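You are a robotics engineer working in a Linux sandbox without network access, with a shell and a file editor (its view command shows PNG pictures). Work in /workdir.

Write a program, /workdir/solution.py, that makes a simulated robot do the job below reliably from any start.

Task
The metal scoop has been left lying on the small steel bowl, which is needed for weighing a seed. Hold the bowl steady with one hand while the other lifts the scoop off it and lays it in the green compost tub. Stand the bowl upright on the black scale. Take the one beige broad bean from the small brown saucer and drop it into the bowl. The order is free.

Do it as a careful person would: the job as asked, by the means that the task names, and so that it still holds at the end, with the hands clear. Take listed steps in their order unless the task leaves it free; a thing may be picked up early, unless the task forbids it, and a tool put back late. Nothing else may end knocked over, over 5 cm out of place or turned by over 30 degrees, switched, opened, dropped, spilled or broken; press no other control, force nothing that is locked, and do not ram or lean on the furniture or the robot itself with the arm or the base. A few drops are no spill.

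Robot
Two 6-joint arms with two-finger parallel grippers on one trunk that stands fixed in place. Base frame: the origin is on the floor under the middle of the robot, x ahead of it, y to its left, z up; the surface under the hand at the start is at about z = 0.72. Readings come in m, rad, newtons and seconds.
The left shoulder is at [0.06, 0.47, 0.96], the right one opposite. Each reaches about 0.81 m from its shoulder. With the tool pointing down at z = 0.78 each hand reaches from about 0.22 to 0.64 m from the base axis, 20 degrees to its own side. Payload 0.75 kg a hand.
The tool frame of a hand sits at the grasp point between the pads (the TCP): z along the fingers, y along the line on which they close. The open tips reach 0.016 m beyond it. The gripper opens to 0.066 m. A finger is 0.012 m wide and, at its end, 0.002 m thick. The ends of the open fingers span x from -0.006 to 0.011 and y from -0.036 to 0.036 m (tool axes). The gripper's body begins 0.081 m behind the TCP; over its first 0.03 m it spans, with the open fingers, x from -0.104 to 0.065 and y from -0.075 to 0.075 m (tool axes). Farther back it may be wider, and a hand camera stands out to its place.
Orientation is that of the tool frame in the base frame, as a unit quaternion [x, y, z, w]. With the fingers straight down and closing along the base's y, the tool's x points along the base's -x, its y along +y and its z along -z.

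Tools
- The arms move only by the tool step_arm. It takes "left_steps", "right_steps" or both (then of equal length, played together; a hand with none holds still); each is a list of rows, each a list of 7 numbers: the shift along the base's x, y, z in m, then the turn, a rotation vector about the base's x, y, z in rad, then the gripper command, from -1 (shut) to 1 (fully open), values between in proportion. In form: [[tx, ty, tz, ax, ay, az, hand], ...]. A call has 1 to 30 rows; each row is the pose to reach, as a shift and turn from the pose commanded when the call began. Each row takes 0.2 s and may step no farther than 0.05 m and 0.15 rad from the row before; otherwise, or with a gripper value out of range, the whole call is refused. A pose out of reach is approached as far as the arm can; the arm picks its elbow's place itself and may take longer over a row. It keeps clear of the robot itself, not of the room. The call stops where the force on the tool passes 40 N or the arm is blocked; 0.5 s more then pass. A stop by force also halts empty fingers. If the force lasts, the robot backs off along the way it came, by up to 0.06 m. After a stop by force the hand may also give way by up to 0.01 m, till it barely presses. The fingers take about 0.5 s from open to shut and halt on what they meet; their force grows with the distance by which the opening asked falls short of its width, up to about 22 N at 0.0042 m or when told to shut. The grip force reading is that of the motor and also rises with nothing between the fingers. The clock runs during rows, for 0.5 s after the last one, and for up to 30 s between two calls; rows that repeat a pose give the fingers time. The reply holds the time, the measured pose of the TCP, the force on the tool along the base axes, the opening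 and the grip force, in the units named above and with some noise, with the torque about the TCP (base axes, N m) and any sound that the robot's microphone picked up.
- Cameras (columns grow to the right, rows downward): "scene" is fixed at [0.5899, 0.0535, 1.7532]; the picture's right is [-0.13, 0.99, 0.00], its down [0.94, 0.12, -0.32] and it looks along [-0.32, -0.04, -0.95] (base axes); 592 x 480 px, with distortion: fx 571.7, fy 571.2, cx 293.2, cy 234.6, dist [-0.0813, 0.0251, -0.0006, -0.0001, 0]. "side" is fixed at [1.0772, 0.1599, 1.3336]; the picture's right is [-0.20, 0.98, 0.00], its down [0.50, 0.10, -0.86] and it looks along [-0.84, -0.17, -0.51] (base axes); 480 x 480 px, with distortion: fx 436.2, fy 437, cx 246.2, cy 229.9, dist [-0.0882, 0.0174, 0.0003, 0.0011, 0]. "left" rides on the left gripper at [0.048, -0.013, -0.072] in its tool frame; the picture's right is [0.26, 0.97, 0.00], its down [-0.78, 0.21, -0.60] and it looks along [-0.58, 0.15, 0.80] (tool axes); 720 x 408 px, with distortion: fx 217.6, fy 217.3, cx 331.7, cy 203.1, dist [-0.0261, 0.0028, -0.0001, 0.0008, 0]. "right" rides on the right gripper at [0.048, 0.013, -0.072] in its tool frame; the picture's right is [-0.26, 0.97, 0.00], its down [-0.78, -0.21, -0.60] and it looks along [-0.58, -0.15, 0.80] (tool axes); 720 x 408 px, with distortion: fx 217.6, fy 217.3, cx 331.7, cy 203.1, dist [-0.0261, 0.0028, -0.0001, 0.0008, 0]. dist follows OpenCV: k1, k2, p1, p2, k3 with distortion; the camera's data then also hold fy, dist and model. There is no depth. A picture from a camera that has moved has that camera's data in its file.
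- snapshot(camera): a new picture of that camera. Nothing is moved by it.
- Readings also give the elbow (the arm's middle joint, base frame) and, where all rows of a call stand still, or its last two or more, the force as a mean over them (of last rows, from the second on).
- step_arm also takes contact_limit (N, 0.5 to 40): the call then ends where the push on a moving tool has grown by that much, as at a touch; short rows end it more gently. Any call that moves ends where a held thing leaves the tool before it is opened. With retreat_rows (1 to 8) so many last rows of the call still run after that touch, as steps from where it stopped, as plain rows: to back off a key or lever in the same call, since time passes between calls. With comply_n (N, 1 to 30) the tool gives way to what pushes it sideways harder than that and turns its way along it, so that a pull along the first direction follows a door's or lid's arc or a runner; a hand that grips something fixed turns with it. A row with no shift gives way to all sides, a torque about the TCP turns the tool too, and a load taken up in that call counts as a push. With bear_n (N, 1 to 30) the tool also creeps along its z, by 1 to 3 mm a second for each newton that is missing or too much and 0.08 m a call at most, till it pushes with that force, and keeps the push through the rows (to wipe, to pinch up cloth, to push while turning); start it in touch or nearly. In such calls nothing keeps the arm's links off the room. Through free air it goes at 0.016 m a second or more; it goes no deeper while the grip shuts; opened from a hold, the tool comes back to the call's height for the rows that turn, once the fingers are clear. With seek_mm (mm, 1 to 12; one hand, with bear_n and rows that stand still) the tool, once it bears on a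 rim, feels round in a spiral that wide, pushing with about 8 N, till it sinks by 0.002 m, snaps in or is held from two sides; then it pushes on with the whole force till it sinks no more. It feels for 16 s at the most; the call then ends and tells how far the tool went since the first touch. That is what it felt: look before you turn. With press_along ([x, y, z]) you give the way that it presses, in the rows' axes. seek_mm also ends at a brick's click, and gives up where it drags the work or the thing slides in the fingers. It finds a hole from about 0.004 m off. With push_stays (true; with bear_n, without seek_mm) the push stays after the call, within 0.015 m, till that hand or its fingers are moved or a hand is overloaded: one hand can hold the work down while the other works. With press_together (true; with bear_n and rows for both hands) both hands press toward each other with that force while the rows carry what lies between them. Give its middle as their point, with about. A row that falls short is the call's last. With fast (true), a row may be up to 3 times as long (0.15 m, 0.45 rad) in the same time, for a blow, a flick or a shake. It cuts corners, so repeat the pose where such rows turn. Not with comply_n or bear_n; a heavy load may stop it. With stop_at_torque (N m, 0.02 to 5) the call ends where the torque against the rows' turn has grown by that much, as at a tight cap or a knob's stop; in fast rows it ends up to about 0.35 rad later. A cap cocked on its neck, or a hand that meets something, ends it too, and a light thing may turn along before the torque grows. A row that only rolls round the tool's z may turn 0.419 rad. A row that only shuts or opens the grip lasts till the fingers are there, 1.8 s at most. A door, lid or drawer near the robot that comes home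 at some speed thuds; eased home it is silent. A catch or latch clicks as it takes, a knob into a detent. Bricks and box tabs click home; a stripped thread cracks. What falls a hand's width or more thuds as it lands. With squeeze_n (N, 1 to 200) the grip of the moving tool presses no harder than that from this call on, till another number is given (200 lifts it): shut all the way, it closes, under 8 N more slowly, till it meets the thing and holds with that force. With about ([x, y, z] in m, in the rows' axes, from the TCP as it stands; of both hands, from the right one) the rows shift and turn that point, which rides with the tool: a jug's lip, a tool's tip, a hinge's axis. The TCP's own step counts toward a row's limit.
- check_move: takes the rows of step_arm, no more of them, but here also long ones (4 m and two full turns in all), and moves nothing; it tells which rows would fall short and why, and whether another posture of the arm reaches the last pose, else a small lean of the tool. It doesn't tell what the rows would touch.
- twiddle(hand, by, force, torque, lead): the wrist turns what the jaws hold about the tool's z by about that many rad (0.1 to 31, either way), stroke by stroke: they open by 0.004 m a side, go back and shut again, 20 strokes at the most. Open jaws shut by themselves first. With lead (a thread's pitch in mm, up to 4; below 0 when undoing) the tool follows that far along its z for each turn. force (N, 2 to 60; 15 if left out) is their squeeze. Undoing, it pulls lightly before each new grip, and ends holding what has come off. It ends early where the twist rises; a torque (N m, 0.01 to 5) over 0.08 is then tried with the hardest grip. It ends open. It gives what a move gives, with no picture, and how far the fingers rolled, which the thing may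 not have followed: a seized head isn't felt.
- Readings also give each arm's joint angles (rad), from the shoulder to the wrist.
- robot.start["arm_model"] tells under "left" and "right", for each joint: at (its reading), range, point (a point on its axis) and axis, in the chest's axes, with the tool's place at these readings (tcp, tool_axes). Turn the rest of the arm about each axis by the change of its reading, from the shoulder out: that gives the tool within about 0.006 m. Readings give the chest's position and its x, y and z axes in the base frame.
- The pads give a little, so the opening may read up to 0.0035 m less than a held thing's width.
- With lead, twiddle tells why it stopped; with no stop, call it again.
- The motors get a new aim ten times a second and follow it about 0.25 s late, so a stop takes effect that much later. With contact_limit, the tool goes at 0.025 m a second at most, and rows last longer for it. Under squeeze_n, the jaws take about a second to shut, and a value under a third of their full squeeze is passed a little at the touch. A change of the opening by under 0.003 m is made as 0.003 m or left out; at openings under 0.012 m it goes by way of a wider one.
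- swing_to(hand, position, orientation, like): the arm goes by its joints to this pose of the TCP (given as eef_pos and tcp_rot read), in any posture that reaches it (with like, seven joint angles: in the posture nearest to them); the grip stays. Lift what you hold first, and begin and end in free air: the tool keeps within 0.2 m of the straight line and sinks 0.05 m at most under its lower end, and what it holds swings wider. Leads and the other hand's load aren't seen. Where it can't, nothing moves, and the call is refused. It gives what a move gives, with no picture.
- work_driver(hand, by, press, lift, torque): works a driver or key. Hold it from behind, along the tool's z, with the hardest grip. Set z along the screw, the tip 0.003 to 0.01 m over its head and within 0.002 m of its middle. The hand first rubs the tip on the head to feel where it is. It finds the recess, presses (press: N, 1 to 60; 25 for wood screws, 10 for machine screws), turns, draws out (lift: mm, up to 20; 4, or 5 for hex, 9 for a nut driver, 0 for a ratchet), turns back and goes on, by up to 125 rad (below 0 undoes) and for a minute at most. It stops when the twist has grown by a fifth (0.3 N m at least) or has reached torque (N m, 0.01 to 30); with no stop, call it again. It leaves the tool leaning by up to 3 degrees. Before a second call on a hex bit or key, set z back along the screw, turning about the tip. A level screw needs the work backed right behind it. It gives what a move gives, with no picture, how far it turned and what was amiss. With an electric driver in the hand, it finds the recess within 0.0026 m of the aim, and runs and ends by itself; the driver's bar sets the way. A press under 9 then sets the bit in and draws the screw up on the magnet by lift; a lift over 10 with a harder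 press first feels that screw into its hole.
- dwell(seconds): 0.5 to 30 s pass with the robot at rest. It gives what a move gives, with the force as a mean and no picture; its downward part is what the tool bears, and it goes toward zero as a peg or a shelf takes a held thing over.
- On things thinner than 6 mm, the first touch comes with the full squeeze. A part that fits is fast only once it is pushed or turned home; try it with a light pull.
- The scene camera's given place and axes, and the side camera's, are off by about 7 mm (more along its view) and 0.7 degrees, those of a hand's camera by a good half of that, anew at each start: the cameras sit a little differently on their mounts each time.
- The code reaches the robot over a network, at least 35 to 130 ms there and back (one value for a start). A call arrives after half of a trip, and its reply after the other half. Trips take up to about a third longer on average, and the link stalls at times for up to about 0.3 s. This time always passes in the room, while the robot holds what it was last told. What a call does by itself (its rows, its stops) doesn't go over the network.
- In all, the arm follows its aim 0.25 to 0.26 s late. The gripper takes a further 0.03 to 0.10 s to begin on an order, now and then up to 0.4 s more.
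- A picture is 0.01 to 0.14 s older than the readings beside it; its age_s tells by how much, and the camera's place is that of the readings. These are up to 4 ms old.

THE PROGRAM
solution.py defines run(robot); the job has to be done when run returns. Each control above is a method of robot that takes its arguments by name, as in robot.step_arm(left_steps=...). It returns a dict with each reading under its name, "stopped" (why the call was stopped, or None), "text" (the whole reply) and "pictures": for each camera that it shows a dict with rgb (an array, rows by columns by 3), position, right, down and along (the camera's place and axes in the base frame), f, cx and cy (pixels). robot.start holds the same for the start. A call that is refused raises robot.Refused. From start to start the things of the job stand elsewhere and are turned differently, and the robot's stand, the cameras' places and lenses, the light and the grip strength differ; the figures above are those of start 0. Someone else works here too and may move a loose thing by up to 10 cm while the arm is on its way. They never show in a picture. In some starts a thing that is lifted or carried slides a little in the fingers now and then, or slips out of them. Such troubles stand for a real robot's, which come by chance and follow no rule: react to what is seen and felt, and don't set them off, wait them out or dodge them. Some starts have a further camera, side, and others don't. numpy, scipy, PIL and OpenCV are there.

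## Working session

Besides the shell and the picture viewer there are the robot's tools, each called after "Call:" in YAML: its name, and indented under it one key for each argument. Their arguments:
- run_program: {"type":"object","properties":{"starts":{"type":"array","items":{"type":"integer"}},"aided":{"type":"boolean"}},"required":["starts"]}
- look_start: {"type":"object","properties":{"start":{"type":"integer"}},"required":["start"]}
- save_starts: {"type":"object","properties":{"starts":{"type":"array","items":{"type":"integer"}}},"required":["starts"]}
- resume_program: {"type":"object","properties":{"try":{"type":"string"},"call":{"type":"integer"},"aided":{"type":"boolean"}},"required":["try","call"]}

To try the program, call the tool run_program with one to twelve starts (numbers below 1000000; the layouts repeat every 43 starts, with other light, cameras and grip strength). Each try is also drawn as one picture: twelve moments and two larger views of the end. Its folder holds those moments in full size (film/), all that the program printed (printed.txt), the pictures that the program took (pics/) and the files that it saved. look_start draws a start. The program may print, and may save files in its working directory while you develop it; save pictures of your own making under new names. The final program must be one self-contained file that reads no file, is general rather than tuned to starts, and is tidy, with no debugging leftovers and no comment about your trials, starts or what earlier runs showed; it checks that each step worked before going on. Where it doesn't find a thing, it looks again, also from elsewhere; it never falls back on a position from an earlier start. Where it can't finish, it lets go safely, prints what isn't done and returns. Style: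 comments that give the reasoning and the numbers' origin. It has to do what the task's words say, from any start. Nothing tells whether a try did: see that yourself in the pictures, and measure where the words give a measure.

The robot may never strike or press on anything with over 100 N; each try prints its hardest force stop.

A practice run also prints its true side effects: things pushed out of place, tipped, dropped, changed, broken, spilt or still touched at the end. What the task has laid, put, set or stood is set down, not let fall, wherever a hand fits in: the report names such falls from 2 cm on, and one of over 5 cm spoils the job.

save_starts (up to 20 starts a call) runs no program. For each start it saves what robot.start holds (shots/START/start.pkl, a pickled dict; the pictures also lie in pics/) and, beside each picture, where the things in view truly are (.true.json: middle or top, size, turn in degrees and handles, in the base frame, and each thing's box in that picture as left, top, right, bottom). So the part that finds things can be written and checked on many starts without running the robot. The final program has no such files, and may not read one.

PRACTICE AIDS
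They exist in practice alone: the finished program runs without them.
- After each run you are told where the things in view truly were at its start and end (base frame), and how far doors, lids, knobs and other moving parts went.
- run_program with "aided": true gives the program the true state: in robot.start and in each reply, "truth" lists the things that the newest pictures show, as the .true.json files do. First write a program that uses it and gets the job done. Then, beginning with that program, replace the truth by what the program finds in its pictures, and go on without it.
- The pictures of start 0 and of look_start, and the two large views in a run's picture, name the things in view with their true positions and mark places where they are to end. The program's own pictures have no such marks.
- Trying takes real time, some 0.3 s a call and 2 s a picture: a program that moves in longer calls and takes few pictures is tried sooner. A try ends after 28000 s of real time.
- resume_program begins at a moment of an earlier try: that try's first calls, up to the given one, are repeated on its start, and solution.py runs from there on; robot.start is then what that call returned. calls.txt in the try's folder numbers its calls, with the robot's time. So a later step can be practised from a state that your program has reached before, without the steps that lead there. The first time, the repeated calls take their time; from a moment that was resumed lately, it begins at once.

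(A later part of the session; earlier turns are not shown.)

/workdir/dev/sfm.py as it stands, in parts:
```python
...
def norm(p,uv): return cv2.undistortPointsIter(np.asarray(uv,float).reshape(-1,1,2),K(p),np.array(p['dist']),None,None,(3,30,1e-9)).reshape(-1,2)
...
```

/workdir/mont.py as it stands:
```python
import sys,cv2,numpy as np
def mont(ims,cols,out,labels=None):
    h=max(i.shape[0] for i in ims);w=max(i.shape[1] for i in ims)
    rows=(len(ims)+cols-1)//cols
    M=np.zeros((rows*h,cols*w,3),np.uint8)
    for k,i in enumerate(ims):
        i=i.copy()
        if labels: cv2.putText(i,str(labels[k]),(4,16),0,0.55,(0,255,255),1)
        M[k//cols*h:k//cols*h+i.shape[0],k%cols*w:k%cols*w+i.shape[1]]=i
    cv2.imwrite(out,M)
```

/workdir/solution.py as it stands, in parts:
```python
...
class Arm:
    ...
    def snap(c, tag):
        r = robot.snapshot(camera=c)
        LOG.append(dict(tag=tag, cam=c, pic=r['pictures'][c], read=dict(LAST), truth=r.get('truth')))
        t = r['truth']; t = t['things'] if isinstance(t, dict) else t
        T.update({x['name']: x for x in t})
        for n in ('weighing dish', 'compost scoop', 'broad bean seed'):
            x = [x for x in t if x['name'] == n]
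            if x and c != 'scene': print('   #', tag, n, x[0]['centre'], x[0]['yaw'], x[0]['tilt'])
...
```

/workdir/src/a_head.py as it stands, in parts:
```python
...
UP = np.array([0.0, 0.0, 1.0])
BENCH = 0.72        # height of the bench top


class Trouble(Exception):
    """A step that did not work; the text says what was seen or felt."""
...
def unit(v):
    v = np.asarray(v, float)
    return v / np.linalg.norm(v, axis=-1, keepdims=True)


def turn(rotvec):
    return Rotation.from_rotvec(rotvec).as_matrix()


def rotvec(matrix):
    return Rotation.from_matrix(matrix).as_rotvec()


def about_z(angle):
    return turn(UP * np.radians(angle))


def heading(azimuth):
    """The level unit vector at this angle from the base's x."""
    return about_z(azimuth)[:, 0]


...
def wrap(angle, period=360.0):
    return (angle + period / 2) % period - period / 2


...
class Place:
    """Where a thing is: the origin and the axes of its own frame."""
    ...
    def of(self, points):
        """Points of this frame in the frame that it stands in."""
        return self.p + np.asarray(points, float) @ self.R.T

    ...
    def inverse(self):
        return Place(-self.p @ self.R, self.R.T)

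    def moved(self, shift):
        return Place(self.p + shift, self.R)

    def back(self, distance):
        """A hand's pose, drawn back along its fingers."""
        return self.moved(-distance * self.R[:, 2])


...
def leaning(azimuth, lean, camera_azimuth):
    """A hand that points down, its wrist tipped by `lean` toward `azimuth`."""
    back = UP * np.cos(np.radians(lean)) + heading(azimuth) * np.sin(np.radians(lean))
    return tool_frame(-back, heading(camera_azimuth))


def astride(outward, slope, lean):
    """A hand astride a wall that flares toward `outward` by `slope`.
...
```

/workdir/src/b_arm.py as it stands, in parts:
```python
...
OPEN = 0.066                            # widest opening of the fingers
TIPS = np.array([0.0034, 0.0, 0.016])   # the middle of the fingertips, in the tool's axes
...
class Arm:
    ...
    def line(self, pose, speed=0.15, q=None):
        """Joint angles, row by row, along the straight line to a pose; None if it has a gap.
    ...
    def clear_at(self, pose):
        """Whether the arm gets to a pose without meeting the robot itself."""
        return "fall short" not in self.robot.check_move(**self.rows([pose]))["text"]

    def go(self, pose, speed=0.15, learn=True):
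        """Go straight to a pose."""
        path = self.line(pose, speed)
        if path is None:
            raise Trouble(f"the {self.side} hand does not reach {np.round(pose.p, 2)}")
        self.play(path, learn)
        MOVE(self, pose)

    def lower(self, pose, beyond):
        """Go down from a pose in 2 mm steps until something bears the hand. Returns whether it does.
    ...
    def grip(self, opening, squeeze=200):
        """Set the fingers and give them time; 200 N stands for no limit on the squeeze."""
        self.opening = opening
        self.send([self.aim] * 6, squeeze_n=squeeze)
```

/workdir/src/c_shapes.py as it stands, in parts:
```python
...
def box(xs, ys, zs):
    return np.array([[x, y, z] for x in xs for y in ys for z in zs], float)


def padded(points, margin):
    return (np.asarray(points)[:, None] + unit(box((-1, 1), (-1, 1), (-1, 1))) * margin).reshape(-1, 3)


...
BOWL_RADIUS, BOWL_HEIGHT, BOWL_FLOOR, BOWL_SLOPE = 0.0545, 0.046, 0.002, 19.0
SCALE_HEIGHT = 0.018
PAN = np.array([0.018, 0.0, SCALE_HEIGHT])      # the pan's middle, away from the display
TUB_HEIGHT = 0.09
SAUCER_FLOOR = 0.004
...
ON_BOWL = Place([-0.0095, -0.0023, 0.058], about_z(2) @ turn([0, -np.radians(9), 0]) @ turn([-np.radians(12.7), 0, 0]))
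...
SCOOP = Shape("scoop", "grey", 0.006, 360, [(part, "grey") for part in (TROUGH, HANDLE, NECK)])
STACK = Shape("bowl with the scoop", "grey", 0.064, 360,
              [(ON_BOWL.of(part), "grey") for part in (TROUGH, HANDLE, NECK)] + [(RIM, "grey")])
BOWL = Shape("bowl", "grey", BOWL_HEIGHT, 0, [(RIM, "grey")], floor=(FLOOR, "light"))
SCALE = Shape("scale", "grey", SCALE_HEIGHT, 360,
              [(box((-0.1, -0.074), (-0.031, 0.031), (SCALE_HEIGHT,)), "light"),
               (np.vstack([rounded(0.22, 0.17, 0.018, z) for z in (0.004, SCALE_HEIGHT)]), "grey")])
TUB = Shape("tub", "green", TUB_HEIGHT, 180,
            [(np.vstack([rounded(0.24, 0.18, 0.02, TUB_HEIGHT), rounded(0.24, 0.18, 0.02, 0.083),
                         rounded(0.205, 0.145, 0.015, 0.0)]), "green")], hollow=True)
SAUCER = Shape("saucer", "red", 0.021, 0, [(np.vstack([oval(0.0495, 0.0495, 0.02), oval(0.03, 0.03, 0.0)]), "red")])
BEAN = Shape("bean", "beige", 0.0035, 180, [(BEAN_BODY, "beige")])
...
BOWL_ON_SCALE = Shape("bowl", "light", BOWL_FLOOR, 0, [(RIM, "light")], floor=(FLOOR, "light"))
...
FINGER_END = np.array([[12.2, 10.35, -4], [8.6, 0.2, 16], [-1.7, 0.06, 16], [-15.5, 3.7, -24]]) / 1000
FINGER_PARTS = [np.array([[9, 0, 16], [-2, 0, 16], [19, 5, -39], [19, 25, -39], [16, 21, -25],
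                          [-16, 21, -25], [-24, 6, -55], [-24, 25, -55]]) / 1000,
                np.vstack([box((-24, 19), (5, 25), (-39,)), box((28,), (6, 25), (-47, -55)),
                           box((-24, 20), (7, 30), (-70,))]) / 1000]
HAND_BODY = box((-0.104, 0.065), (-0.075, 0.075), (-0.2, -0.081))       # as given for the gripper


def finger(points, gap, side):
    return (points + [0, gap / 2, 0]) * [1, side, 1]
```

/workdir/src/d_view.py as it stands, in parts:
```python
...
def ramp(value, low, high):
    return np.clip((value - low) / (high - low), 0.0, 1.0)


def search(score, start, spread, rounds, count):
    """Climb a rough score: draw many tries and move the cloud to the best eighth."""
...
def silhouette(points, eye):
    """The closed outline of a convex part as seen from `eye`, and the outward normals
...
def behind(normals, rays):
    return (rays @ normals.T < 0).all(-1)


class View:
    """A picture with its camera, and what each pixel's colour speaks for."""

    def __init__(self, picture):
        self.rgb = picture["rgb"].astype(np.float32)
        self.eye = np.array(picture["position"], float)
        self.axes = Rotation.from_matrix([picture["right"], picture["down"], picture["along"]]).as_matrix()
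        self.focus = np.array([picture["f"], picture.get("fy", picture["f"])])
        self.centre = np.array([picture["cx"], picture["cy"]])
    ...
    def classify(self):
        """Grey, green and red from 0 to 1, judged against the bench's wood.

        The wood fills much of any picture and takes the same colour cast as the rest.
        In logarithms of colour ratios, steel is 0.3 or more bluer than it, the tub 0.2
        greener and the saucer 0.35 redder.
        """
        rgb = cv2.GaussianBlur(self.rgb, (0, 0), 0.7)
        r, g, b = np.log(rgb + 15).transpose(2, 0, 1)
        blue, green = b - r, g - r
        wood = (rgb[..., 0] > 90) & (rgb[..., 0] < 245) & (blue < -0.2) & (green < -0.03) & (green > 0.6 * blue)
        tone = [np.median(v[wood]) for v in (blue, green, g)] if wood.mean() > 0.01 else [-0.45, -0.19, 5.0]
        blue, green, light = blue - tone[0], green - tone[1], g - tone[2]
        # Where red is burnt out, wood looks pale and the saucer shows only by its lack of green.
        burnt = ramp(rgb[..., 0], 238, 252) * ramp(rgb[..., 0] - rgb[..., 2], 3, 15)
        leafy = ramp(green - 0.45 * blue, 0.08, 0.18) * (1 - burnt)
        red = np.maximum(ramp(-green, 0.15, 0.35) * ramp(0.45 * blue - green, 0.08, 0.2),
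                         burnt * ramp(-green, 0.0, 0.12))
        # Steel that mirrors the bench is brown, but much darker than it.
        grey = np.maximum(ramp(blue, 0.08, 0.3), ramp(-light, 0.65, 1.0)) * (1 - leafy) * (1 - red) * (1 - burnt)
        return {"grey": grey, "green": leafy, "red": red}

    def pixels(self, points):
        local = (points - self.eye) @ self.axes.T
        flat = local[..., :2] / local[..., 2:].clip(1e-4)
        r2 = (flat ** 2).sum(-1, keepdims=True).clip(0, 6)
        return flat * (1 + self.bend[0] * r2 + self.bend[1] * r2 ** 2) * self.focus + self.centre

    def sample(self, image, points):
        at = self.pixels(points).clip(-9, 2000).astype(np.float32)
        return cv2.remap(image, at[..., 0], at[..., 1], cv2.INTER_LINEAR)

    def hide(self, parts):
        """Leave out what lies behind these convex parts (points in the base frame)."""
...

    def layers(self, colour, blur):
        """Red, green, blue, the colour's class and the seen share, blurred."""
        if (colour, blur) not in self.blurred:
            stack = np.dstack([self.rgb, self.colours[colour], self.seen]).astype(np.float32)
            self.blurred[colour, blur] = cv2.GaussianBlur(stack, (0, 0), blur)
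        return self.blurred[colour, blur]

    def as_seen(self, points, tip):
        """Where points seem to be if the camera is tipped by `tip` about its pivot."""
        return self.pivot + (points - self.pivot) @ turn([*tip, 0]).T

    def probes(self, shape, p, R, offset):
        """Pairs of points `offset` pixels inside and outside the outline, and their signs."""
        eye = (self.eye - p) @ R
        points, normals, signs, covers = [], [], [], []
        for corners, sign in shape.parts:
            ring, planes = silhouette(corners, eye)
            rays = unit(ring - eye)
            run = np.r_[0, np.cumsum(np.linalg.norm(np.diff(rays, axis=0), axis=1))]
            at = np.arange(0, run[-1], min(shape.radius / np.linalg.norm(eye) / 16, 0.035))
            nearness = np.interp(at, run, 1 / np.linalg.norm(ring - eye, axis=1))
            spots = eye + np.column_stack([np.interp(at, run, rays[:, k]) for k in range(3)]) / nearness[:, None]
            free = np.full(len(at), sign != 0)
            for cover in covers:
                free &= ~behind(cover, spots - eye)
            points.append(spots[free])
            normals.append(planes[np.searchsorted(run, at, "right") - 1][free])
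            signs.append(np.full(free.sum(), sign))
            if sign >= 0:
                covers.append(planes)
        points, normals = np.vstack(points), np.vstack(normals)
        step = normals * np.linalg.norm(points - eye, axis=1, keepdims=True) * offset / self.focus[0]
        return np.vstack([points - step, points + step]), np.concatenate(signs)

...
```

View /workdir/v/a.png

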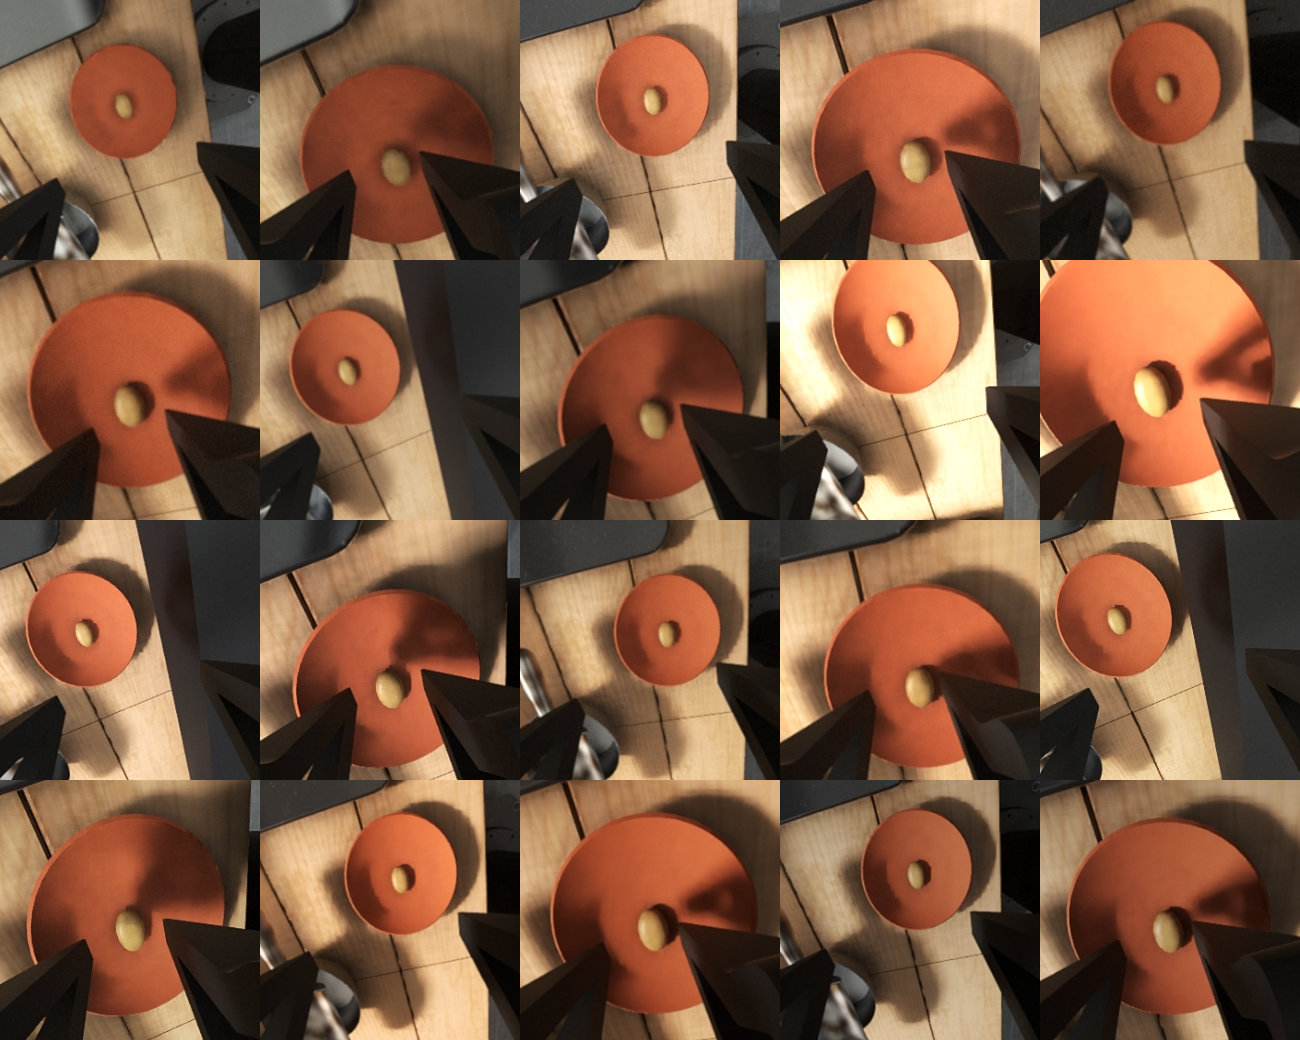

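```bash
cd /workdir && python - <<'EOF'
d=open('src/d_view.py').read()
def rep(a,b):
    global d
    assert a in d, a
    d=d.replace(a,b)
rep('''        return {"grey": grey, "green": leafy, "red": red}''','''        beige = (1 - red) * ramp(-blue, -0.25, -0.1)
        return {"grey": grey, "green": leafy, "red": red, "beige": beige, "light": 1.5 * light}''')
rep('''"""Grey, green and red from 0 to 1, judged against the bench's wood.''','''"""Grey, green, red and beige from 0 to 1, and lightness, judged against the bench's wood.''')
i=d.index('    def layers('); j=d.index('    def as_seen')
d=d[:i]+'''    def layers(self, colours, blur):
        """Red, green, blue, the seen share and the classes of these colours, blurred."""
        key = (*colours, blur)
        if key not in self.blurred:
            stack = np.dstack([self.rgb, self.seen] + [self.colours[colour] for colour in colours])
            self.blurred[key] = cv2.GaussianBlur(stack.astype(np.float32), (0, 0), blur)
        return self.blurred[key]

'''+d[j:]
i=d.index('    def probes(')
d=d[:i]+'''    def probes(self, shape, place, offset):
        """Pairs of points `offset` pixels inside and outside the outline, and each pair's layer."""
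        eye = place.inverse().of(self.eye)
        points, normals, channels, covers = [], [], [], []
        for part in shape.parts:
            ring, planes = silhouette(part[0], eye)
            rays = unit(ring - eye)
            run = np.r_[0, np.cumsum(np.linalg.norm(np.diff(rays, axis=0), axis=1))]
            at = np.arange(0, run[-1], min(shape.radius / np.linalg.norm(eye) / 16, 0.035))
            nearness = np.interp(at, run, 1 / np.linalg.norm(ring - eye, axis=1))
            spots = eye + np.column_stack([np.interp(at, run, rays[:, k]) for k in range(3)]) / nearness[:, None]
            free = np.ones(len(at), bool)
            for cover in covers:
                free &= behind(cover, spots - eye) == (part is shape.floor)
            points.append(spots[free])
            normals.append(planes[np.searchsorted(run, at, "right") - 1][free])
            channels.append(np.full(free.sum(), 4 + shape.colours.index(part[1])))
            covers.append(planes)
        points, normals = np.vstack(points), np.vstack(normals)
        step = normals * np.linalg.norm(points - eye, axis=1, keepdims=True) * offset / self.focus[0]
        return np.vstack([points - step, points + step]), np.concatenate(channels)

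    def agreement(self, layers, points, channels):
        """For each probe: how well it fits (up to 1), and how far it is in sight."""
        inner, outer = np.split(self.sample(layers, points), 2, axis=-2)
        change = inner - outer
        level = (inner[..., :3].sum(-1) + outer[..., :3].sum(-1)) / 6
        contrast = np.linalg.norm(change[..., :3], axis=-1) / (level + 40)
        fit = 0.5 * contrast / (contrast + 0.25) + 0.5 * change[:, np.arange(len(channels)), channels].clip(-1, 1)
        return fit, ramp(np.minimum(inner[..., 3], outer[..., 3]), 0.6, 0.95)

    def refine(self, shape, place, offsets):
        """Fit a shape's outline to the picture, from coarse to fine, starting at `place`.

        Sought are the thing's place and turn and how the camera is tipped. The thing is
        expected at the height of `place`, give or take the camera's doubt.
        """
        state = np.r_[self.as_seen(place.p, self.tip), 0.0, self.tip]
        pixel = np.linalg.norm(place.p - self.eye) / self.focus[0]

        def poses(tries):
            tipped = turn(np.column_stack([tries[:, 4:], np.zeros(len(tries))]))
            level = self.pivot + np.einsum("nji,nj->ni", tipped, tries[:, :3] - self.pivot)
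            return level, tipped @ turn(tries[:, 3:4] * UP) @ place.R

        def score(tries):
            level, axes = poses(tries)
            fit, sight = self.agreement(layers, tries[:, None, :3] + points @ axes.transpose(0, 2, 1), channels)
            doubt = ((level[:, 2] - place.p[2]) / self.height_doubt) ** 2
            doubt += (((tries[:, 4:] - self.tip) / self.tip_doubt) ** 2).sum(1)
            # A hidden probe counts as a middling one, so that nothing is gained by hiding.
            return (fit * sight + 0.3 * (1 - sight)).mean(1) - 0.015 * doubt

        for offset in offsets:
            layers = self.layers(shape.colours, 0.5 * offset)
            points, channels = self.probes(shape, Place(state[:3], poses(state[None])[1][0]), offset)
            slack = 1.3 * offset * pixel
            swing = slack / shape.radius
            spread = [slack, slack, min(2 * slack, self.height_doubt), swing if shape.period else 1e-6,
                      *[min(1.5 * swing, self.tip_doubt)] * 2]
            state = search(score, state, spread, 7, 160)
        level, axes = poses(state[None])
        fit, sight = self.agreement(layers, state[None, None, :3] + points @ axes.transpose(0, 2, 1), channels)
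        return Sighting(level[0], turn(state[3] * UP) @ place.R, state[4:], score(state[None])[0],
                        (fit * sight).sum() / (sight.sum() + 1), sight.mean())

    def candidates(self, shape, near, reach, count=3):
        """Likely places within `reach` of `near`: the shape's plan is slid and turned over
        the picture as it would look from straight above."""
        cell = min(0.004, shape.radius / 8)
        half, band = int(shape.radius / cell) + 5, 3
        steps = np.arange(-int(reach / cell) - half, int(reach / cell) + half + 1) * cell
        xs, ys = np.meshgrid(near[0] + steps, near[1] + steps)
        plane = self.as_seen(np.dstack([xs, ys, np.full(xs.shape, near[2] + shape.top)]), self.tip)
        layers = self.sample(self.layers([shape.colour], 1.0), plane)
        plan = ((layers[..., 4] - (0.0 if shape.colour == "light" else 0.5)) * layers[..., 3]).astype(np.float32)
        yaws = np.arange(0, shape.period, np.degrees(2.5 * cell / shape.radius)) if shape.period else [0.0]
        disc = cv2.getStructuringElement(cv2.MORPH_ELLIPSE, (2 * band + 1,) * 2)
        matches = []
        for yaw in yaws:
            body = np.zeros((2 * half + 1,) * 2, np.uint8)
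            for corners, colour in [shape.floor] if shape.top == BOWL_FLOOR else shape.parts:
                spots = (corners @ about_z(yaw).T)[:, :2] / cell + half
                cv2.fillConvexPoly(body, cv2.convexHull(np.round(spots * 8).astype(np.int32)), 1, shift=3)
            around = cv2.dilate(body, disc) - body
            if shape.hollow:
                around += cv2.erode(body, disc, iterations=4)
                body -= cv2.erode(body, disc)
            stencil = body / body.sum() - around / around.sum()
            matches.append(cv2.matchTemplate(plan, stencil.astype(np.float32), cv2.TM_CCORR))
        matches = np.array(matches)
        xs, ys = xs[half:-half, half:-half], ys[half:-half, half:-half]
        matches[:, (np.hypot(xs - near[0], ys - near[1]) > reach) | (xs < FREE_X[0]) | (xs > FREE_X[1])] = -9
        places = []
        for _ in range(count):
            k, i, j = np.unravel_index(matches.argmax(), matches.shape)
            places.append(Place([xs[i, j], ys[i, j], near[2]], about_z(yaws[k])))
            alike = np.abs(wrap(np.array(yaws) - yaws[k], shape.period or 360)) < 25
            matches[alike[:, None, None] & (np.hypot(xs - xs[i, j], ys - ys[i, j]) < 0.4 * shape.radius)] = -9
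        return places

    def best(self, shape, starts):
        """The best fit from these starts. A large outline is also tried from far off."""
        size = shape.radius * self.focus[0] / np.linalg.norm(starts[0].p - self.eye)
        ladders = [(12.0, 6.0, 3.0, 1.5), (6.0, 3.0, 1.5)] if size > 60 else [(3.0, 1.5)] if size > 12 else [(1.5, 1.0)]
        return max((self.refine(shape, start, offsets) for start in starts for offsets in ladders), key=lambda fit: fit.score)

    def find(self, shape, guess, reach):
        """The best place for a shape within `reach` of a guess, at the guess's height."""
        starts = self.candidates(shape, guess.p, reach)
        return self.best(shape, starts + [guess, Place(starts[0].p, guess.R)])

    def settle(self, sighting):
        """Take this picture's tip and heights as known from a larger thing in it."""
        self.tip, self.tip_doubt, self.height_doubt = sighting.tip, 0.002, 0.001
'''
rep('''class View:''','''class Sighting(Place):
    """A thing's place as fitted to a picture, with the camera's tip that goes with it.

    `quality` is how well the outline's visible share, `sight`, fits the picture.
    """

    def __init__(self, p, R, tip, score, quality, sight):
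        super().__init__(p, R)
        self.tip, self.score, self.quality, self.sight = tip, score, quality, sight


class View:''')
open('src/d_view.py','w').write(d)
a=open('src/a_head.py').read()
a=a.replace('''BENCH = 0.72        # height of the bench top
''','''BENCH = 0.72            # height of the bench top
FREE_X = 0.18, 0.58     # its free strip, from the robot's deck to the plant crates
''')
open('src/a_head.py','w').write(a)
c=open('src/c_shapes.py').read()
c=c.replace('''HAND_BODY = box((-0.104, 0.065), (-0.075, 0.075), (-0.2, -0.081))       # as given for the gripper
''','''# The rest of the gripper, within its given bounds: the fingers' rail and what stands across it.
HAND_PARTS = [box((-0.028, 0.028), (-0.075, 0.075), (-0.111, -0.081)), box((-0.104, 0.065), (-0.03, 0.03), (-0.2, -0.081))]
''')
open('src/c_shapes.py','w').write(c)
EOF
cat > src/e_hand.py <<'EOF'


# ---------------------------------------------------------------- a hand with its camera

class Hand(Arm):
    """An arm with the camera on its gripper.

    The hand truly lies up to 2 cm and 6 degrees off its reading, and the camera some
    millimetres off its given place. So the camera's place is found from the fingertips in
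    its pictures, and the hand is only ever aimed by what its own camera has seen nearby.
    """

    def __init__(self, robot, side):
        super().__init__(robot, side)
        self.sign = 1 if side == "left" else -1
        self.shift, self.records = np.zeros(3), []      # the camera's error, in the tool's axes
        self.tip = np.zeros(2)                          # how far the reading is tipped (rad)
        self.load, self.hold = None, None               # the held shape and its place in the hand
        self.calibrate(robot.start["pictures"][side])

    def calibrate(self, picture):
        """Fit the camera's place to the outline of the fingers' ends in the last pictures.

        The black fingers show only against the bench, so several backgrounds are needed.
        """
        view = View(picture)
        view.eye, view.axes = self.pose.inverse().of(view.eye), view.axes @ self.pose.R
        spots, normals = [], []
        for side in (1, -1):
            corners = finger(FINGER_END, self.gap, side)
            for a, b, count in zip(corners, corners[1:], (10, 6, 12)):
                spots.append(a + (b - a) * np.linspace(0.12, 0.88, count)[:, None])
                normals.append(side * np.cross(unit(spots[-1] - view.eye), unit(b - a)))
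        spots = np.vstack(spots)
        pixel = unit(np.vstack(normals)) * np.linalg.norm(spots - view.eye, axis=1, keepdims=True) / view.focus[0]
        self.records = self.records[-7:] + [(view, spots, pixel)]

        def score(shifts):
            total = 0.0
            for (view, spots, pixel), grey in zip(self.records, greys):
                inside, outside = (view.sample(grey, spots + way * offset * pixel - shifts[:, None]) for way in (-1, 1))
                total = total + np.tanh((outside - inside) / (inside + outside + 30) * 3).mean(1)
            return total / len(greys)

        self.shift = np.zeros(3)
        for offset, spread, count in ((8.0, 0.007, 600), (3.0, 0.002, 200), (1.2, 0.0007, 120)):
            greys = [cv2.GaussianBlur(view.rgb.mean(2), (0, 0), 0.55 * offset) for view, _, _ in self.records]
            self.shift = search(score, self.shift, [spread] * 3, 6, count)
        CALIB(self, score)

    def fingers(self):
        return [self.pose.of(finger(part, self.gap, side)) for part in FINGER_PARTS for side in (1, -1)]

    def carried(self):
        return [padded((self.pose @ self.hold).of(corners), 0.004) for corners, _ in self.load.parts] if self.load else []

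    def bulk(self):
        """Convex parts that enclose the whole arm, as others see it; its links are 8 cm thick."""
        wrist = self.pose.back(0.2).p
        links = [padded([wrist, self.elbow], 0.06), padded([self.elbow, self.shoulder], 0.06)]
        return self.fingers() + [padded(self.pose.of(part), 0.01) for part in HAND_PARTS] + links + self.carried()

    def look(self, past_load=True):
        """A new picture, with the fingers and, if need be, the load left out."""
        picture = self.robot.snapshot(camera=self.side)["pictures"][self.side]
        if self.gap > 0.012 and not self.load:
            self.calibrate(picture)
        view = View(picture)
        view.eye = view.eye + self.pose.R @ self.shift
        view.pivot, view.tip, view.tip_doubt = self.pose.p, self.tip, 0.06
        view.hide(self.fingers() + (self.carried() if past_load else []))
        LOOK(self, picture, view)
        return view

    def as_read(self, pose):
        """What the readings are to be when the hand truly has this pose."""
        return Place(pose.p, turn([*self.tip, 0]) @ pose.R)

    def nearest(self, pose):
        """The pose, drawn toward the shoulder until the arm gets there."""
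        inward = unit((self.shoulder - pose.p) * [1, 1, 0])
        for distance in np.arange(0, 0.4, 0.02):
            near = pose.moved(inward * distance)
            if np.linalg.norm(near.back(0.2).p - self.shoulder) < REACH and self.line(near):
                return near
        raise Trouble(f"the {self.side} hand does not get near {np.round(pose.p, 2)}")

    def withdraw(self):
        """Out along the fingers and up, to above everything on the bench."""
        if self.pose.p[2] < CLEAR - 0.01:
            self.go(self.pose.back(0.04), 0.06)
            self.go(self.nearest(self.pose.moved(UP * max(CLEAR - self.pose.p[2], 0.0))))

    def park(self):
        """To the hand's own side, out of the other arm's and the fixed cameras' way."""
        self.withdraw()
        self.opening = OPEN
        self.go(Place([0.29, 0.35 * self.sign, 1.05], LOOKING), 0.25)
EOF
python - <<'EOF'
e=open('/workdir/src/e_hand.py').read()
e=e.replace('''class Hand(Arm):''','''LOOKING = leaning(0, 0, 180)    # straight down with the camera behind, so that it looks ahead
REACH = 0.585                   # from shoulder to wrist: 2 cm short of the stretched arm
CLEAR = 0.89                    # with the TCP this high, the hand passes over tub and crates


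class Hand(Arm):''')
open('/workdir/src/e_hand.py','w').write(e)
EOF
cat > src/f_job.py <<'EOF'


# ---------------------------------------------------------------- the job

SURE = 0.4      # a true outline fits with 0.45 to 0.8, a chance one with 0.35 at most


def pinch(rim, outward, slope, lean, depth):
    """The pose in which the fingertips are `depth` along the fingers beyond a wall's rim."""
    R = astride(outward, slope, lean)
    return Place(rim + R[:, 2] * depth - R @ TIPS, R)


class Job:
    def __init__(self, robot):
        self.robot = robot
        self.left, self.right = Hand(robot, "left"), Hand(robot, "right")
        self.fixed = [camera for camera in ("scene", "side") if camera in robot.start["pictures"]]
        self.places = {}        # where each thing was last seen

    # ------------------------------------------------------------ finding things

    def overview(self, camera):
        picture = self.robot.snapshot(camera=camera)["pictures"][camera]
        view = View(picture)
        view.hide(self.left.bulk() + self.right.bulk())
        LOOK(camera, picture, view)
        return view

    def hints(self, hand, shape, height):
        """Places to look at: the last known one, what the fixed cameras show, then all along the bench."""
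        if shape.name in self.places:
            yield Place([*self.places[shape.name].p[:2], height], self.places[shape.name].R)
        for camera in self.fixed:
            found = self.overview(camera).find(shape, Place([0.38, 0.12 * hand.sign, height], np.eye(3)), 0.42)
            FOUND(shape, found)
            yield Place([*found.p[:2], height], found.R)
        for y in (0.1, 0.3, -0.1):
            yield Place([0.38, y * hand.sign, height], np.eye(3))

    def locate(self, hand, shape, height=BENCH):
        """Find a thing with a hand's camera, from 30 cm above the bench."""
        for hint in self.hints(hand, shape, height):
            hand.withdraw()
            if hand.load:
                outlook = Place(hint.p - 0.22 * hand.pose.R[:, 2], hand.pose.R)
            else:
                hand.opening = OPEN
                outlook = Place([hint.p[0] - 0.05, hint.p[1], 1.02], LOOKING)
            hand.go(hand.nearest(outlook), 0.2)
            found = hand.look().find(shape, hint, 0.18)
            FOUND(shape, found)
            if found.quality > SURE and found.sight > 0.5:
                return self.note(hand, shape, found)
        raise Trouble(f"the {shape.name} is not to be seen")

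    def note(self, hand, shape, found):
        hand.tip, self.places[shape.name] = found.tip, found
        return found

    def follow(self, hand, shape, view, slack, least=SURE):
        """A thing's place in a new picture; it has to lie within `slack` of where it was."""
        last = self.places[shape.name]
        found = view.find(shape, last, slack) if slack > 0.02 else view.best(shape, [last])
        FOUND(shape, found)
        if found.quality < least or np.linalg.norm((found.p - last.p)[:2]) > slack:
            raise Trouble(f"the {shape.name} is not where it was")
        return self.note(hand, shape, found)

    def close_in(self, hand, grasp, see, stages):
        """Go toward the pose `grasp()` in stages, looking anew at each. Returns that pose."""
        for distance in stages:
            hand.go(hand.as_read(grasp()).back(distance), max(0.04, 1.2 * distance))
            see(hand.look(), 0.045 if distance > 0.1 else 0.02)
        return hand.as_read(grasp())

    # ------------------------------------------------------------ the bowl and the scoop

    def near_side(self):
        """The level way across the scoop that points toward the robot."""
        across = heading(self.places[STACK.name].yaw + 90)
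        return across if across[0] < 0 else -across

    def hold_bowl(self):
        """Pinch the rim where the scoop leaves it free, on the robot's side."""
        hand = self.right

        def grasp():
            # The lean keeps the gripper 2.5 cm from the left one. The fingers stand 1 mm
            # outward, since the inner one has only 2 cm between the wall and the scoop.
            rim = self.places[STACK.name].p + self.near_side() * BOWL_RADIUS + UP * BOWL_HEIGHT
            return pinch(rim, self.near_side(), BOWL_SLOPE, 15, 0.013)

        self.locate(hand, STACK)
        hand.opening = 0.015
        pose = self.close_in(hand, grasp, lambda view, slack: self.follow(hand, STACK, view, slack), (0.12, 0.06, 0.024))
        hand.go(pose, 0.03, learn=False)
        STEP('bowl0', hand)
        hand.grip(0)
        STEP('bowlheld', hand)
        if hand.gap < 0.0004:
            raise Trouble("the fingers shut beside the bowl's rim")
        hand.load, hand.hold = BOWL, pose.inverse() @ hand.as_read(self.places[STACK.name])

    def take_scoop(self):
        hand = self.left

        def grasp():
            scoop = self.places[STACK.name] @ ON_BOWL
            far = -self.near_side()
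            rim = scoop.of([0.012, 0.0369 * np.sign(far @ scoop.R[:, 1]), 0.0153])
            return pinch(rim, far, 5, 32, 0.017)

        hand.opening = 0.022
        pose = self.close_in(hand, grasp, lambda view, slack: self.follow(hand, STACK, view, slack, 0.3), (0.14, 0.07, 0.03))
        PROBE(hand, pose)
        hand.go(pose, 0.03, learn=False)
        STEP('scoop0', hand)
        hand.grip(0)
        if hand.gap < 0.0004:
            raise Trouble("the fingers shut beside the scoop's wall")
        hand.load, hand.hold = SCOOP, pose.inverse() @ hand.as_read(self.places[STACK.name] @ ON_BOWL)
        STEP('scoopheld', hand)
        hand.go(pose.moved([0.005, 0.005, 0.04]), 0.04)
        STEP('scooplift', hand)
        hand.go(pose.moved([0.015, 0.05, 0.085]), 0.08)
        STEP('scooplift2', hand)

    def lay_scoop(self):
        hand = self.left

        def over_tub(azimuth, lowest):
            """The hand's pose with the scoop's plan in the middle of the tub's."""
            tub = self.places[TUB.name]
            R = about_z(tub.yaw + azimuth) @ turn([0, -np.radians(15), 0]) @ turn([-np.radians(12.7), 0, 0])
            plan = SCOOP.corners @ R.T @ tub.R
            middle = (plan.max(0) + plan.min(0)) / 2
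            scoop = Place(tub.of([-middle[0], -middle[1], lowest - plan[:, 2].min()]), R)
            return hand.as_read(scoop @ hand.hold.inverse())

        azimuth = min((30, -30, 150, -150), key=lambda a: abs(wrap(self.places[TUB.name].yaw + a - 60)))
        above = over_tub(azimuth, TUB_HEIGHT + 0.03)
        scoop = hand.pose @ hand.hold
        hand.go(hand.pose.moved((above @ hand.hold).p - scoop.p), 0.12)
        STEP('nearTub', hand)
        hand.go(above, 0.1)
        self.follow(hand, TUB, hand.look(), 0.045)
        hand.go(over_tub(azimuth, TUB_HEIGHT + 0.008), 0.05)
        self.follow(hand, TUB, hand.look(), 0.02)
        pose = over_tub(azimuth, 0.045)
        hand.go(pose, 0.05, learn=False)
        STEP('intub0', hand)
        if not hand.lower(pose, 0.05):
            raise Trouble("the scoop meets nothing in the tub")
        STEP('intub', hand)
        hand.grip(0.02)
        hand.load = None
        STEP('released', hand)
        self.locate(hand, TUB)
        hand.park()

    def stand_bowl(self):
        hand = self.right
        STEP('bowlheld2', hand)
        hand.go(hand.pose.moved(UP * 0.04), 0.04)
        STEP('bowllift', hand)
        turned = about_z((hand.pose @ hand.hold).yaw - 60)

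        def over_pan(height):
            bowl = Place(self.places[SCALE.name].of(PAN + UP * height), turned)
            return hand.as_read(bowl @ hand.hold.inverse())

        hand.go(over_pan(0.03), 0.1)
        self.follow(hand, SCALE, hand.look(), 0.045)
        pose = over_pan(0.01)
        hand.go(pose, 0.04)
        STEP('overpan', hand)
        if not hand.lower(pose, 0.03):
            raise Trouble("the bowl meets nothing over the scale")
        self.places[BOWL.name] = Place((hand.pose @ hand.hold).p, np.eye(3))
        STEP('onscale', hand)
        hand.grip(0.018)
        hand.load = None
        STEP('stood', hand)
        self.locate(hand, BOWL_ON_SCALE, BENCH + SCALE_HEIGHT)

    # ------------------------------------------------------------ the bean

    def see_bean(self, view, slack):
        saucer = self.follow(self.right, SAUCER, view, slack)
        view.settle(saucer)
        found = view.find(BEAN, saucer.moved(UP * SAUCER_FLOOR), 0.035)
        FOUND(BEAN, found)
        if found.quality < SURE:
            raise Trouble("the bean is not to be seen in the saucer")
        self.places[BEAN.name] = found

    def take_bean(self):
        hand = self.right
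        self.locate(hand, SAUCER)
        hand.opening = 0.026
        saucer = self.places[SAUCER.name]
        self.places[BEAN.name] = Place(saucer.p + UP * SAUCER_FLOOR, about_z(90))

        def grasp_with(skew, along, across):
            bean = self.places[BEAN.name]
            side = -90 + wrap(bean.yaw + 90, 180) + skew
            R = leaning(0, 0, side) @ turn(np.radians([across, along, 0]))
            return Place(bean.p - R @ TIPS, R)

        for posture in ((0, 0, 0), (30, -15, 4), (30, -20, 8), (0, 0, 14)):
            clear = hand.clear_at(hand.as_read(grasp_with(*posture)).moved([-0.012, 0, 0]))
            print('posture', posture, clear, grasp_with(*posture).R[:, 2] * 100)
            if clear:
                break
        pose = self.close_in(hand, lambda: grasp_with(*posture), self.see_bean, (0.12, 0.05, 0.018))
        pose = pose.moved(UP * 0.006)
        hand.go(pose, 0.03)
        if not hand.lower(pose, 0.015):
            raise Trouble("the fingers meet nothing by the bean")
        STEP('bean0', hand)
        hand.grip(0, 10)
        STEP('beanheld', hand)
        hand.go(hand.pose.moved(UP * 0.03), 0.04)
        if hand.gap < 0.005:
            raise Trouble("the fingers missed the bean")
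        hand.load, hand.hold = BEAN, Place(TIPS, np.diag([1.0, -1.0, -1.0]))
        STEP('beanlift', hand)

    def drop_bean(self):
        hand = self.right
        R = leaning(0, 0, -90)

        def grasp():
            return Place(self.places[BOWL.name].p + UP * (BOWL_FLOOR + 0.016) - R @ TIPS, R)

        hand.go(Place([*hand.pose.p[:2], 0.84], hand.pose.R), 0.1)
        pose = self.close_in(hand, grasp, lambda view, slack: self.follow(hand, BOWL_ON_SCALE, view, slack, 0.25), (0.105, 0.04))
        hand.go(pose, 0.04)
        STEP('inbowl', hand)
        hand.grip(hand.gap + 0.012)
        hand.load = None
        hand.go(pose.back(0.08), 0.08)
        view = hand.look()
        bowl = self.follow(hand, BOWL_ON_SCALE, view, 0.02, 0.25)
        view.settle(bowl)
        FOUND(BEAN, view.find(BEAN, bowl.moved(UP * BOWL_FLOOR), 0.035))
        hand.park()

    def do(self):
        self.right.park()
        self.left.park()
        self.locate(self.left, TUB)
        self.left.park()
        self.locate(self.right, SCALE)
        self.hold_bowl()
        self.take_scoop()
        self.lay_scoop()
        self.stand_bowl()
        self.take_bean()
        self.drop_bean()


def run(robot):
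    job = Job(robot)
    BEGIN(job)
    try:
        job.do()
    except (Trouble, robot.Refused) as trouble:
        print('TROUBLE', trouble)
    finally:
        END(job)
EOF
cat > src/z_debug.py <<'EOF'


import pickle, time
np.set_printoptions(precision=1, suppress=True, linewidth=220)
LOG, LAST, TRUE, LEARNT, JOB, OUT = [], {}, {}, [], [], []
_print = print
def say(*a):
    OUT.append(' '.join(str(x) for x in a))
def _truth(reply):
    t = reply.get('truth')
    if t: TRUE.update({x['name']: x for x in (t['things'] if isinstance(t, dict) else t)})
def BEGIN(job):
    JOB.append(job); robot = job.robot; snap = robot.snapshot; _truth(robot.start)
    LAST.update({k: v for k, v in robot.start.items() if k not in ('pictures', 'text', 'truth')})
    class R:
        def __getattr__(s, k): return getattr(robot, k)
        def snapshot(s, camera):
            r = snap(camera=camera); _truth(r); LAST['t'] = r.get('t', LAST['t']); return r
    job.robot = job.left.robot = job.right.robot = R()
def END(job):
    for l in LOG: l['pic'] = dict(l['pic'], rgb=cv2.imencode('.png', l['pic']['rgb'])[1])
    pickle.dump(dict(log=LOG, learnt=LEARNT), open('log.pkl', 'wb'))
    open('out.txt', 'w').write('\n'.join(OUT) + '\n')
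def TEXT(arm, reply):
    LAST.update({k: v for k, v in reply.items() if k not in ('pictures', 'text', 'truth')})
    extra = [l for l in reply['text'].split('\n') if not l.startswith(('left', 'right', 'chest', 't:'))]
    if extra or reply['stopped']: say('   TEXT', reply['stopped'], extra)
def LEARN(arm, q, terms):
    LEARNT.append(dict(side=arm.side, q=q, got=arm.q.copy(), terms=terms, lag=(terms * arm.lag).sum(1) + q - arm.q, model=arm.lag.copy(), stops=arm.doubt[:, 0, 0].copy()))
def MOVE(arm, pose):
    say(f"  {arm.side[0]} t={LAST['t']:.0f} to", pose.p * 1000, 'err', (arm.pose.p - pose.p) * 1000, 'deg', np.degrees(rotvec(arm.pose.R @ pose.R.T)), 'way', arm.way.astype(int), 'q', np.round(arm.q, 2).tolist(), 'Fz', LAST[arm.side + '_force'][2], 'gap', round(arm.gap * 1000, 1))
def LOWER(arm, depth, behind):
    OUT[-1] += ('\n    lower' if depth < 0.0021 else '') + f" {depth*1000:.0f}:{behind*1000:.1f}/{LAST[arm.side + '_force'][2]:.0f}"
def CALIB(hand, score):
    hand.cq = score(hand.shift[None])[0]
def LOOK(hand, picture, view, tag='look'):
    e = dict(tag=tag, cam=hand if isinstance(hand, str) else hand.side, pic=picture, read=dict(LAST), truth=dict(TRUE), fits=[],
             state=dict(eye=view.eye, pivot=view.pivot, tip=view.tip, tip_doubt=view.tip_doubt, seen=np.packbits(view.seen > .5)))
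    if not isinstance(hand, str): e.update(hold=hand.hold and (hand.hold.p, hand.hold.R), shift=hand.shift, pose=(hand.pose.p, hand.pose.R))
    LOG.append(e)
    say(f" [{len(LOG)-1}] {tag} {e['cam']}" + ('' if isinstance(hand, str) else f" shift {hand.shift*1000} cq {hand.cq:.2f}"))
NAMES = {'bowl with the scoop': 'weighing dish', 'bowl': 'weighing dish', 'scoop': 'compost scoop', 'scale': 'seed scale', 'tub': 'compost tub', 'saucer': 'bean saucer', 'bean': 'broad bean seed'}
def FOUND(shape, f):
    name = [k for k, v in globals().items() if v is shape][0]
    LOG[-1]['fits'].append(dict(shape=name, p=f.p, R=f.R, tip=f.tip, quality=f.quality, sight=f.sight))
    t = TRUE.get(NAMES[shape.name]); o = ''
    if t: o = f"off {(f.p - [*t['centre'][:2], t['foot_top_z'][0]]) * 1000} trueyaw {t['yaw']}"
    say(f"     {name} {f.p*1000} yaw {f.yaw:.0f} tip {np.degrees(f.tip)} q {f.quality:.2f} s {f.sight:.2f} {o}")
def STEP(tag, hand):
    if not TRUE: return say(' STEP', tag, 'gap', hand.gap)
    picture = hand.robot.snapshot(camera=hand.side)['pictures'][hand.side]
    view = View(picture); view.eye = view.eye + hand.pose.R @ hand.shift; view.pivot, view.tip, view.tip_doubt = hand.pose.p, hand.tip, 0.06; view.hide(hand.fingers())
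    LOOK(hand, picture, view, tag); o = f'     gap {hand.gap*1000:.1f}'
    for n in ('weighing dish', 'compost scoop', 'broad bean seed'):
        t = TRUE[n]; o += f" | {n.split()[1]} {np.array(t['centre'])*1000} y{t['yaw']:.0f} t{t['tilt']}"
    if hand.load:
        pl = hand.pose @ hand.hold; o += f" | thought {pl.p*1000} y{pl.yaw:.0f} pitch {np.degrees(np.arcsin((turn([*-hand.tip,0])@pl.R)[2,0])):.0f}"
    say(o)
def PROBE(hand, pose):
    if TRUE: say(' probe', [[int(hand.clear_at(pose.moved(np.array(w) * d))) for d in (0, .01, .02, .03, .04)] for w in ([0, -1, 0], [-1, 0, 0])])
EOF
cat > build.sh <<'EOF'
cd /workdir && cat src/a_head.py src/b_arm.py src/c_shapes.py src/d_view.py src/e_hand.py src/f_job.py src/z_debug.py > solution.py && python -c "import ast;ast.parse(open('solution.py').read())" && wc solution.py
EOF
cat > dev/lib.py <<'EOF'
import pickle,sys,cv2,numpy as np,glob,time,types,os
sys.path.insert(0,'/workdir')
from mont import mont
for f in ('a_head','b_arm','c_shapes','d_view','e_hand','f_job'): exec(compile(open(f'/workdir/src/{f}.py').read(),f,'exec'))
np.set_printoptions(precision=1,suppress=True,linewidth=200)
def load(run):
    D=pickle.load(open(sorted(glob.glob(f'/workdir/runs/{run}/log.pkl'))[-1],'rb'))
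    return D['log']
def view_of(l):
    pic=dict(l['pic'],rgb=cv2.imdecode(l['pic']['rgb'],1)); v=View(pic); s=l['state']
    v.eye,v.pivot,v.tip,v.tip_doubt=s['eye'],s['pivot'],s['tip'],s['tip_doubt']; v.seen=np.unpackbits(s['seen'])[:v.seen.size].reshape(v.seen.shape).astype(np.float32)
    return v
def fits_of(l): return [(globals()[f['shape']],Sighting(f['p'],f['R'],f['tip'],0,f['quality'],f['sight'])) for f in l['fits']]
def draw(v,fits,zoom=1,crop=None):
    im=v.rgb[...,::-1].copy(); im=255*(im/255)**.8; im[...,0]=np.maximum(im[...,0],(1-v.seen)*90)
    im=cv2.resize(im.astype(np.uint8),None,fx=zoom,fy=zoom,interpolation=cv2.INTER_AREA if zoom<1 else cv2.INTER_CUBIC); allp=[]
    for sh,pl in fits:
        tip=getattr(pl,'tip',np.zeros(2)); P=Place(v.as_seen(pl.p,tip),turn([*tip,0])@pl.R)
        pts,sg=v.probes(sh,P,0.0); uv=(v.pixels(P.of(pts[:len(sg)]))+.5)*zoom-.5; allp.append(uv)
        for q in uv:
            if abs(q).max()<5000: cv2.circle(im,tuple(np.round(q*8).astype(int)),7,(0,255,255),-1,cv2.LINE_AA,3)
    if crop:
        c=np.median(np.vstack(allp),0) if allp else np.array(im.shape[1::-1])/2; x0=int(np.clip(c[0]-crop[0]/2,0,max(0,im.shape[1]-crop[0]))); y0=int(np.clip(c[1]-crop[1]/2,0,max(0,im.shape[0]-crop[1])))
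        im=im[y0:y0+crop[1],x0:x0+crop[0]]
    return im
EOF
cat > dev/show.py <<'EOF'
# show.py RUN:idx,idx,a-b,tag ... [z=0.66]
exec(open('/workdir/dev/lib.py').read())
ims=[];lab=[];z=.66;crop=None
for a in sys.argv[1:]:
    if a.startswith('z='): z=float(a[2:]); continue
    if a.startswith('c='): crop=tuple(map(int,a[2:].split('x'))); continue
    run,w=a.split(':'); L=load(run)
    for x in w.split(','):
        if x.lstrip('-').isdigit(): I=[int(x)%len(L)]
        elif x[0].isdigit(): I=range(int(x.split('-')[0]),min(len(L),int(x.split('-')[1])+1))
        else: I=[i for i,l in enumerate(L) if l['tag']==x]
        for i in I:
            l=L[i]; ims.append(draw(view_of(l),fits_of(l),z,crop)); lab.append(f"{run[-7:]} {i} {l['tag']} "+' '.join(f"{f['quality']:.2f}" for f in l['fits']))
mont(ims,max(1,1450//max(i.shape[1] for i in ims)),'v/a.png',lab)
EOF
sh build.sh
```

```text
 1060  6225 51678 solution.py
```

Call:
run_program:
  starts: [0]
  aided: true

```text
start 0: the program ran to its end; ended at 124 s after 86 calls; force stops 0; side effects: seed dish is still touched; picture: runs/009_start0/film.png
truly, at the start (base frame, m): weighing dish middle [0.455, 0.0, 0.743], turned -90.0 degrees; compost scoop middle [0.455, -0.009, 0.778], turned -89.0 degrees; compost tub middle [0.35, 0.289, 0.765], turned -176.0 degrees; seed scale pan top [0.443, -0.25, 0.738], turned -90.0 degrees; broad bean seed middle [0.33, -0.1, 0.727], turned -90.0 degrees; bean saucer middle [0.33, -0.1, 0.73], turned -90.0 degrees; comfrey leaves middle [0.671, 0.266, 0.861], turned to 0.0 degrees (shut 0.0, open 75.0); comfrey leaves middle [0.666, 0.311, 0.871], turned to 0.2 degrees (shut 0.0, open 75.0); seed scale middle [0.425, -0.25, 0.729], turned -90.0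 degrees; seed scale tare button middle [0.339, -0.305, 0.739], slid to -0.0 (shut 0.0, open 0.002); comfrey leaves middle [0.657, 0.41, 0.88], turned to 0.6 degrees (shut 0.0, open 75.0); tansy leaves middle [0.69, 0.032, 0.844], turned to -0.0 degrees (shut 0.0, open 75.0); comfrey plant middle [0.672, 0.284, 0.769], turned -93.0 degrees; comfrey leaves middle [0.691, 0.385, 0.872], turned to -0.3 degrees (shut 0.0, open 75.0); tansy leaves middle [0.675, -0.02, 0.842], turned to 0.3 degrees (shut 0.0, open 75.0); wire card holder middle [0.687, -0.33, 0.983], turned -90.0 degrees
truly, at the end (base frame, m): weighing dish middle [0.45, -0.221, 0.792], turned -147.0 degrees; compost scoop middle [0.342, 0.28, 0.763], turned -149.0 degrees; compost tub middle [0.35, 0.289, 0.765], turned -176.0 degrees; seed scale pan top [0.443, -0.25, 0.738], turned -90.0 degrees; broad bean seed middle [0.33, -0.1, 0.727], turned -90.0 degrees; seed scale middle [0.425, -0.25, 0.729], turned -90.0 degrees; bean saucer middle [0.33, -0.1, 0.73], turned -90.0 degrees; seed scale tare button middle [0.339, -0.305, 0.739], slid to -0.0 (shut 0.0, open 0.002); tansy leaves middle [0.715, -0.141, 0.844], turned to 0.1 degrees (shut 0.0, open 75.0); tansy leaves middle [0.675, -0.02, 0.842], turned to 0.3 degrees (shut 0.0, open 75.0); tansy plant middle [0.718, -0.119, 0.766], turned -86.0 degrees; tansy leaves middle [0.716, -0.089, 0.831], turned to 0.0 degrees (shut 0.0, open 75.0); tansy plant middle [0.688, 0.007, 0.766], turned -93.0 degrees; tansy leaves middle [0.69, 0.032, 0.844], turned to -0.0 degrees (shut 0.0, open 75.0); tansy crate middle [0.781, -0.049, 0.778], turned -92.0 degrees; tansy leaves middle [0.801, -0.08, 0.873], turned to 0.4 degrees (shut 0.0, open 75.0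)
truly, parts that move: comfrey leaves turns from 0 (shut) to 75 (open) degrees: 0 at the start, 0 to 0.2 on the way, 0 at the end; seed scale tare button slides from 0 (shut) to 2 (open) mm: -0 at the start, -0 to -0 on the way, -0 at the end; comfrey leaves turns from 0 (shut) to 75 (open) degrees: 0.6 at the start, -0.3 to 0.6 on the way, -0.3 at the end; tansy leaves turns from 0 (shut) to 75 (open) degrees: -0 at the start, -0 to 0.3 on the way, -0 at the end; tansy leaves turns from 0 (shut) to 75 (open) degrees: 0.1 at the start, 0 to 0.1 on the way, 0 at the end; tagetes leaves turns from 0 (shut) to 75 (open) degrees: 0.1 at the start, 0.1 to 0.1 on the way, 0.1 at the end; comfrey leaves turns from 0 (shut) to 75 (open) degrees: 0 at the start, 0 to 0.2 on the way, 0 at the end; tansy leaves turns from 0 (shut) to 75 (open) degrees: 0.3 at the start, 0.3 to 0.3 on the way, 0.3 at the end
TROUBLE the scale is not where it was
```

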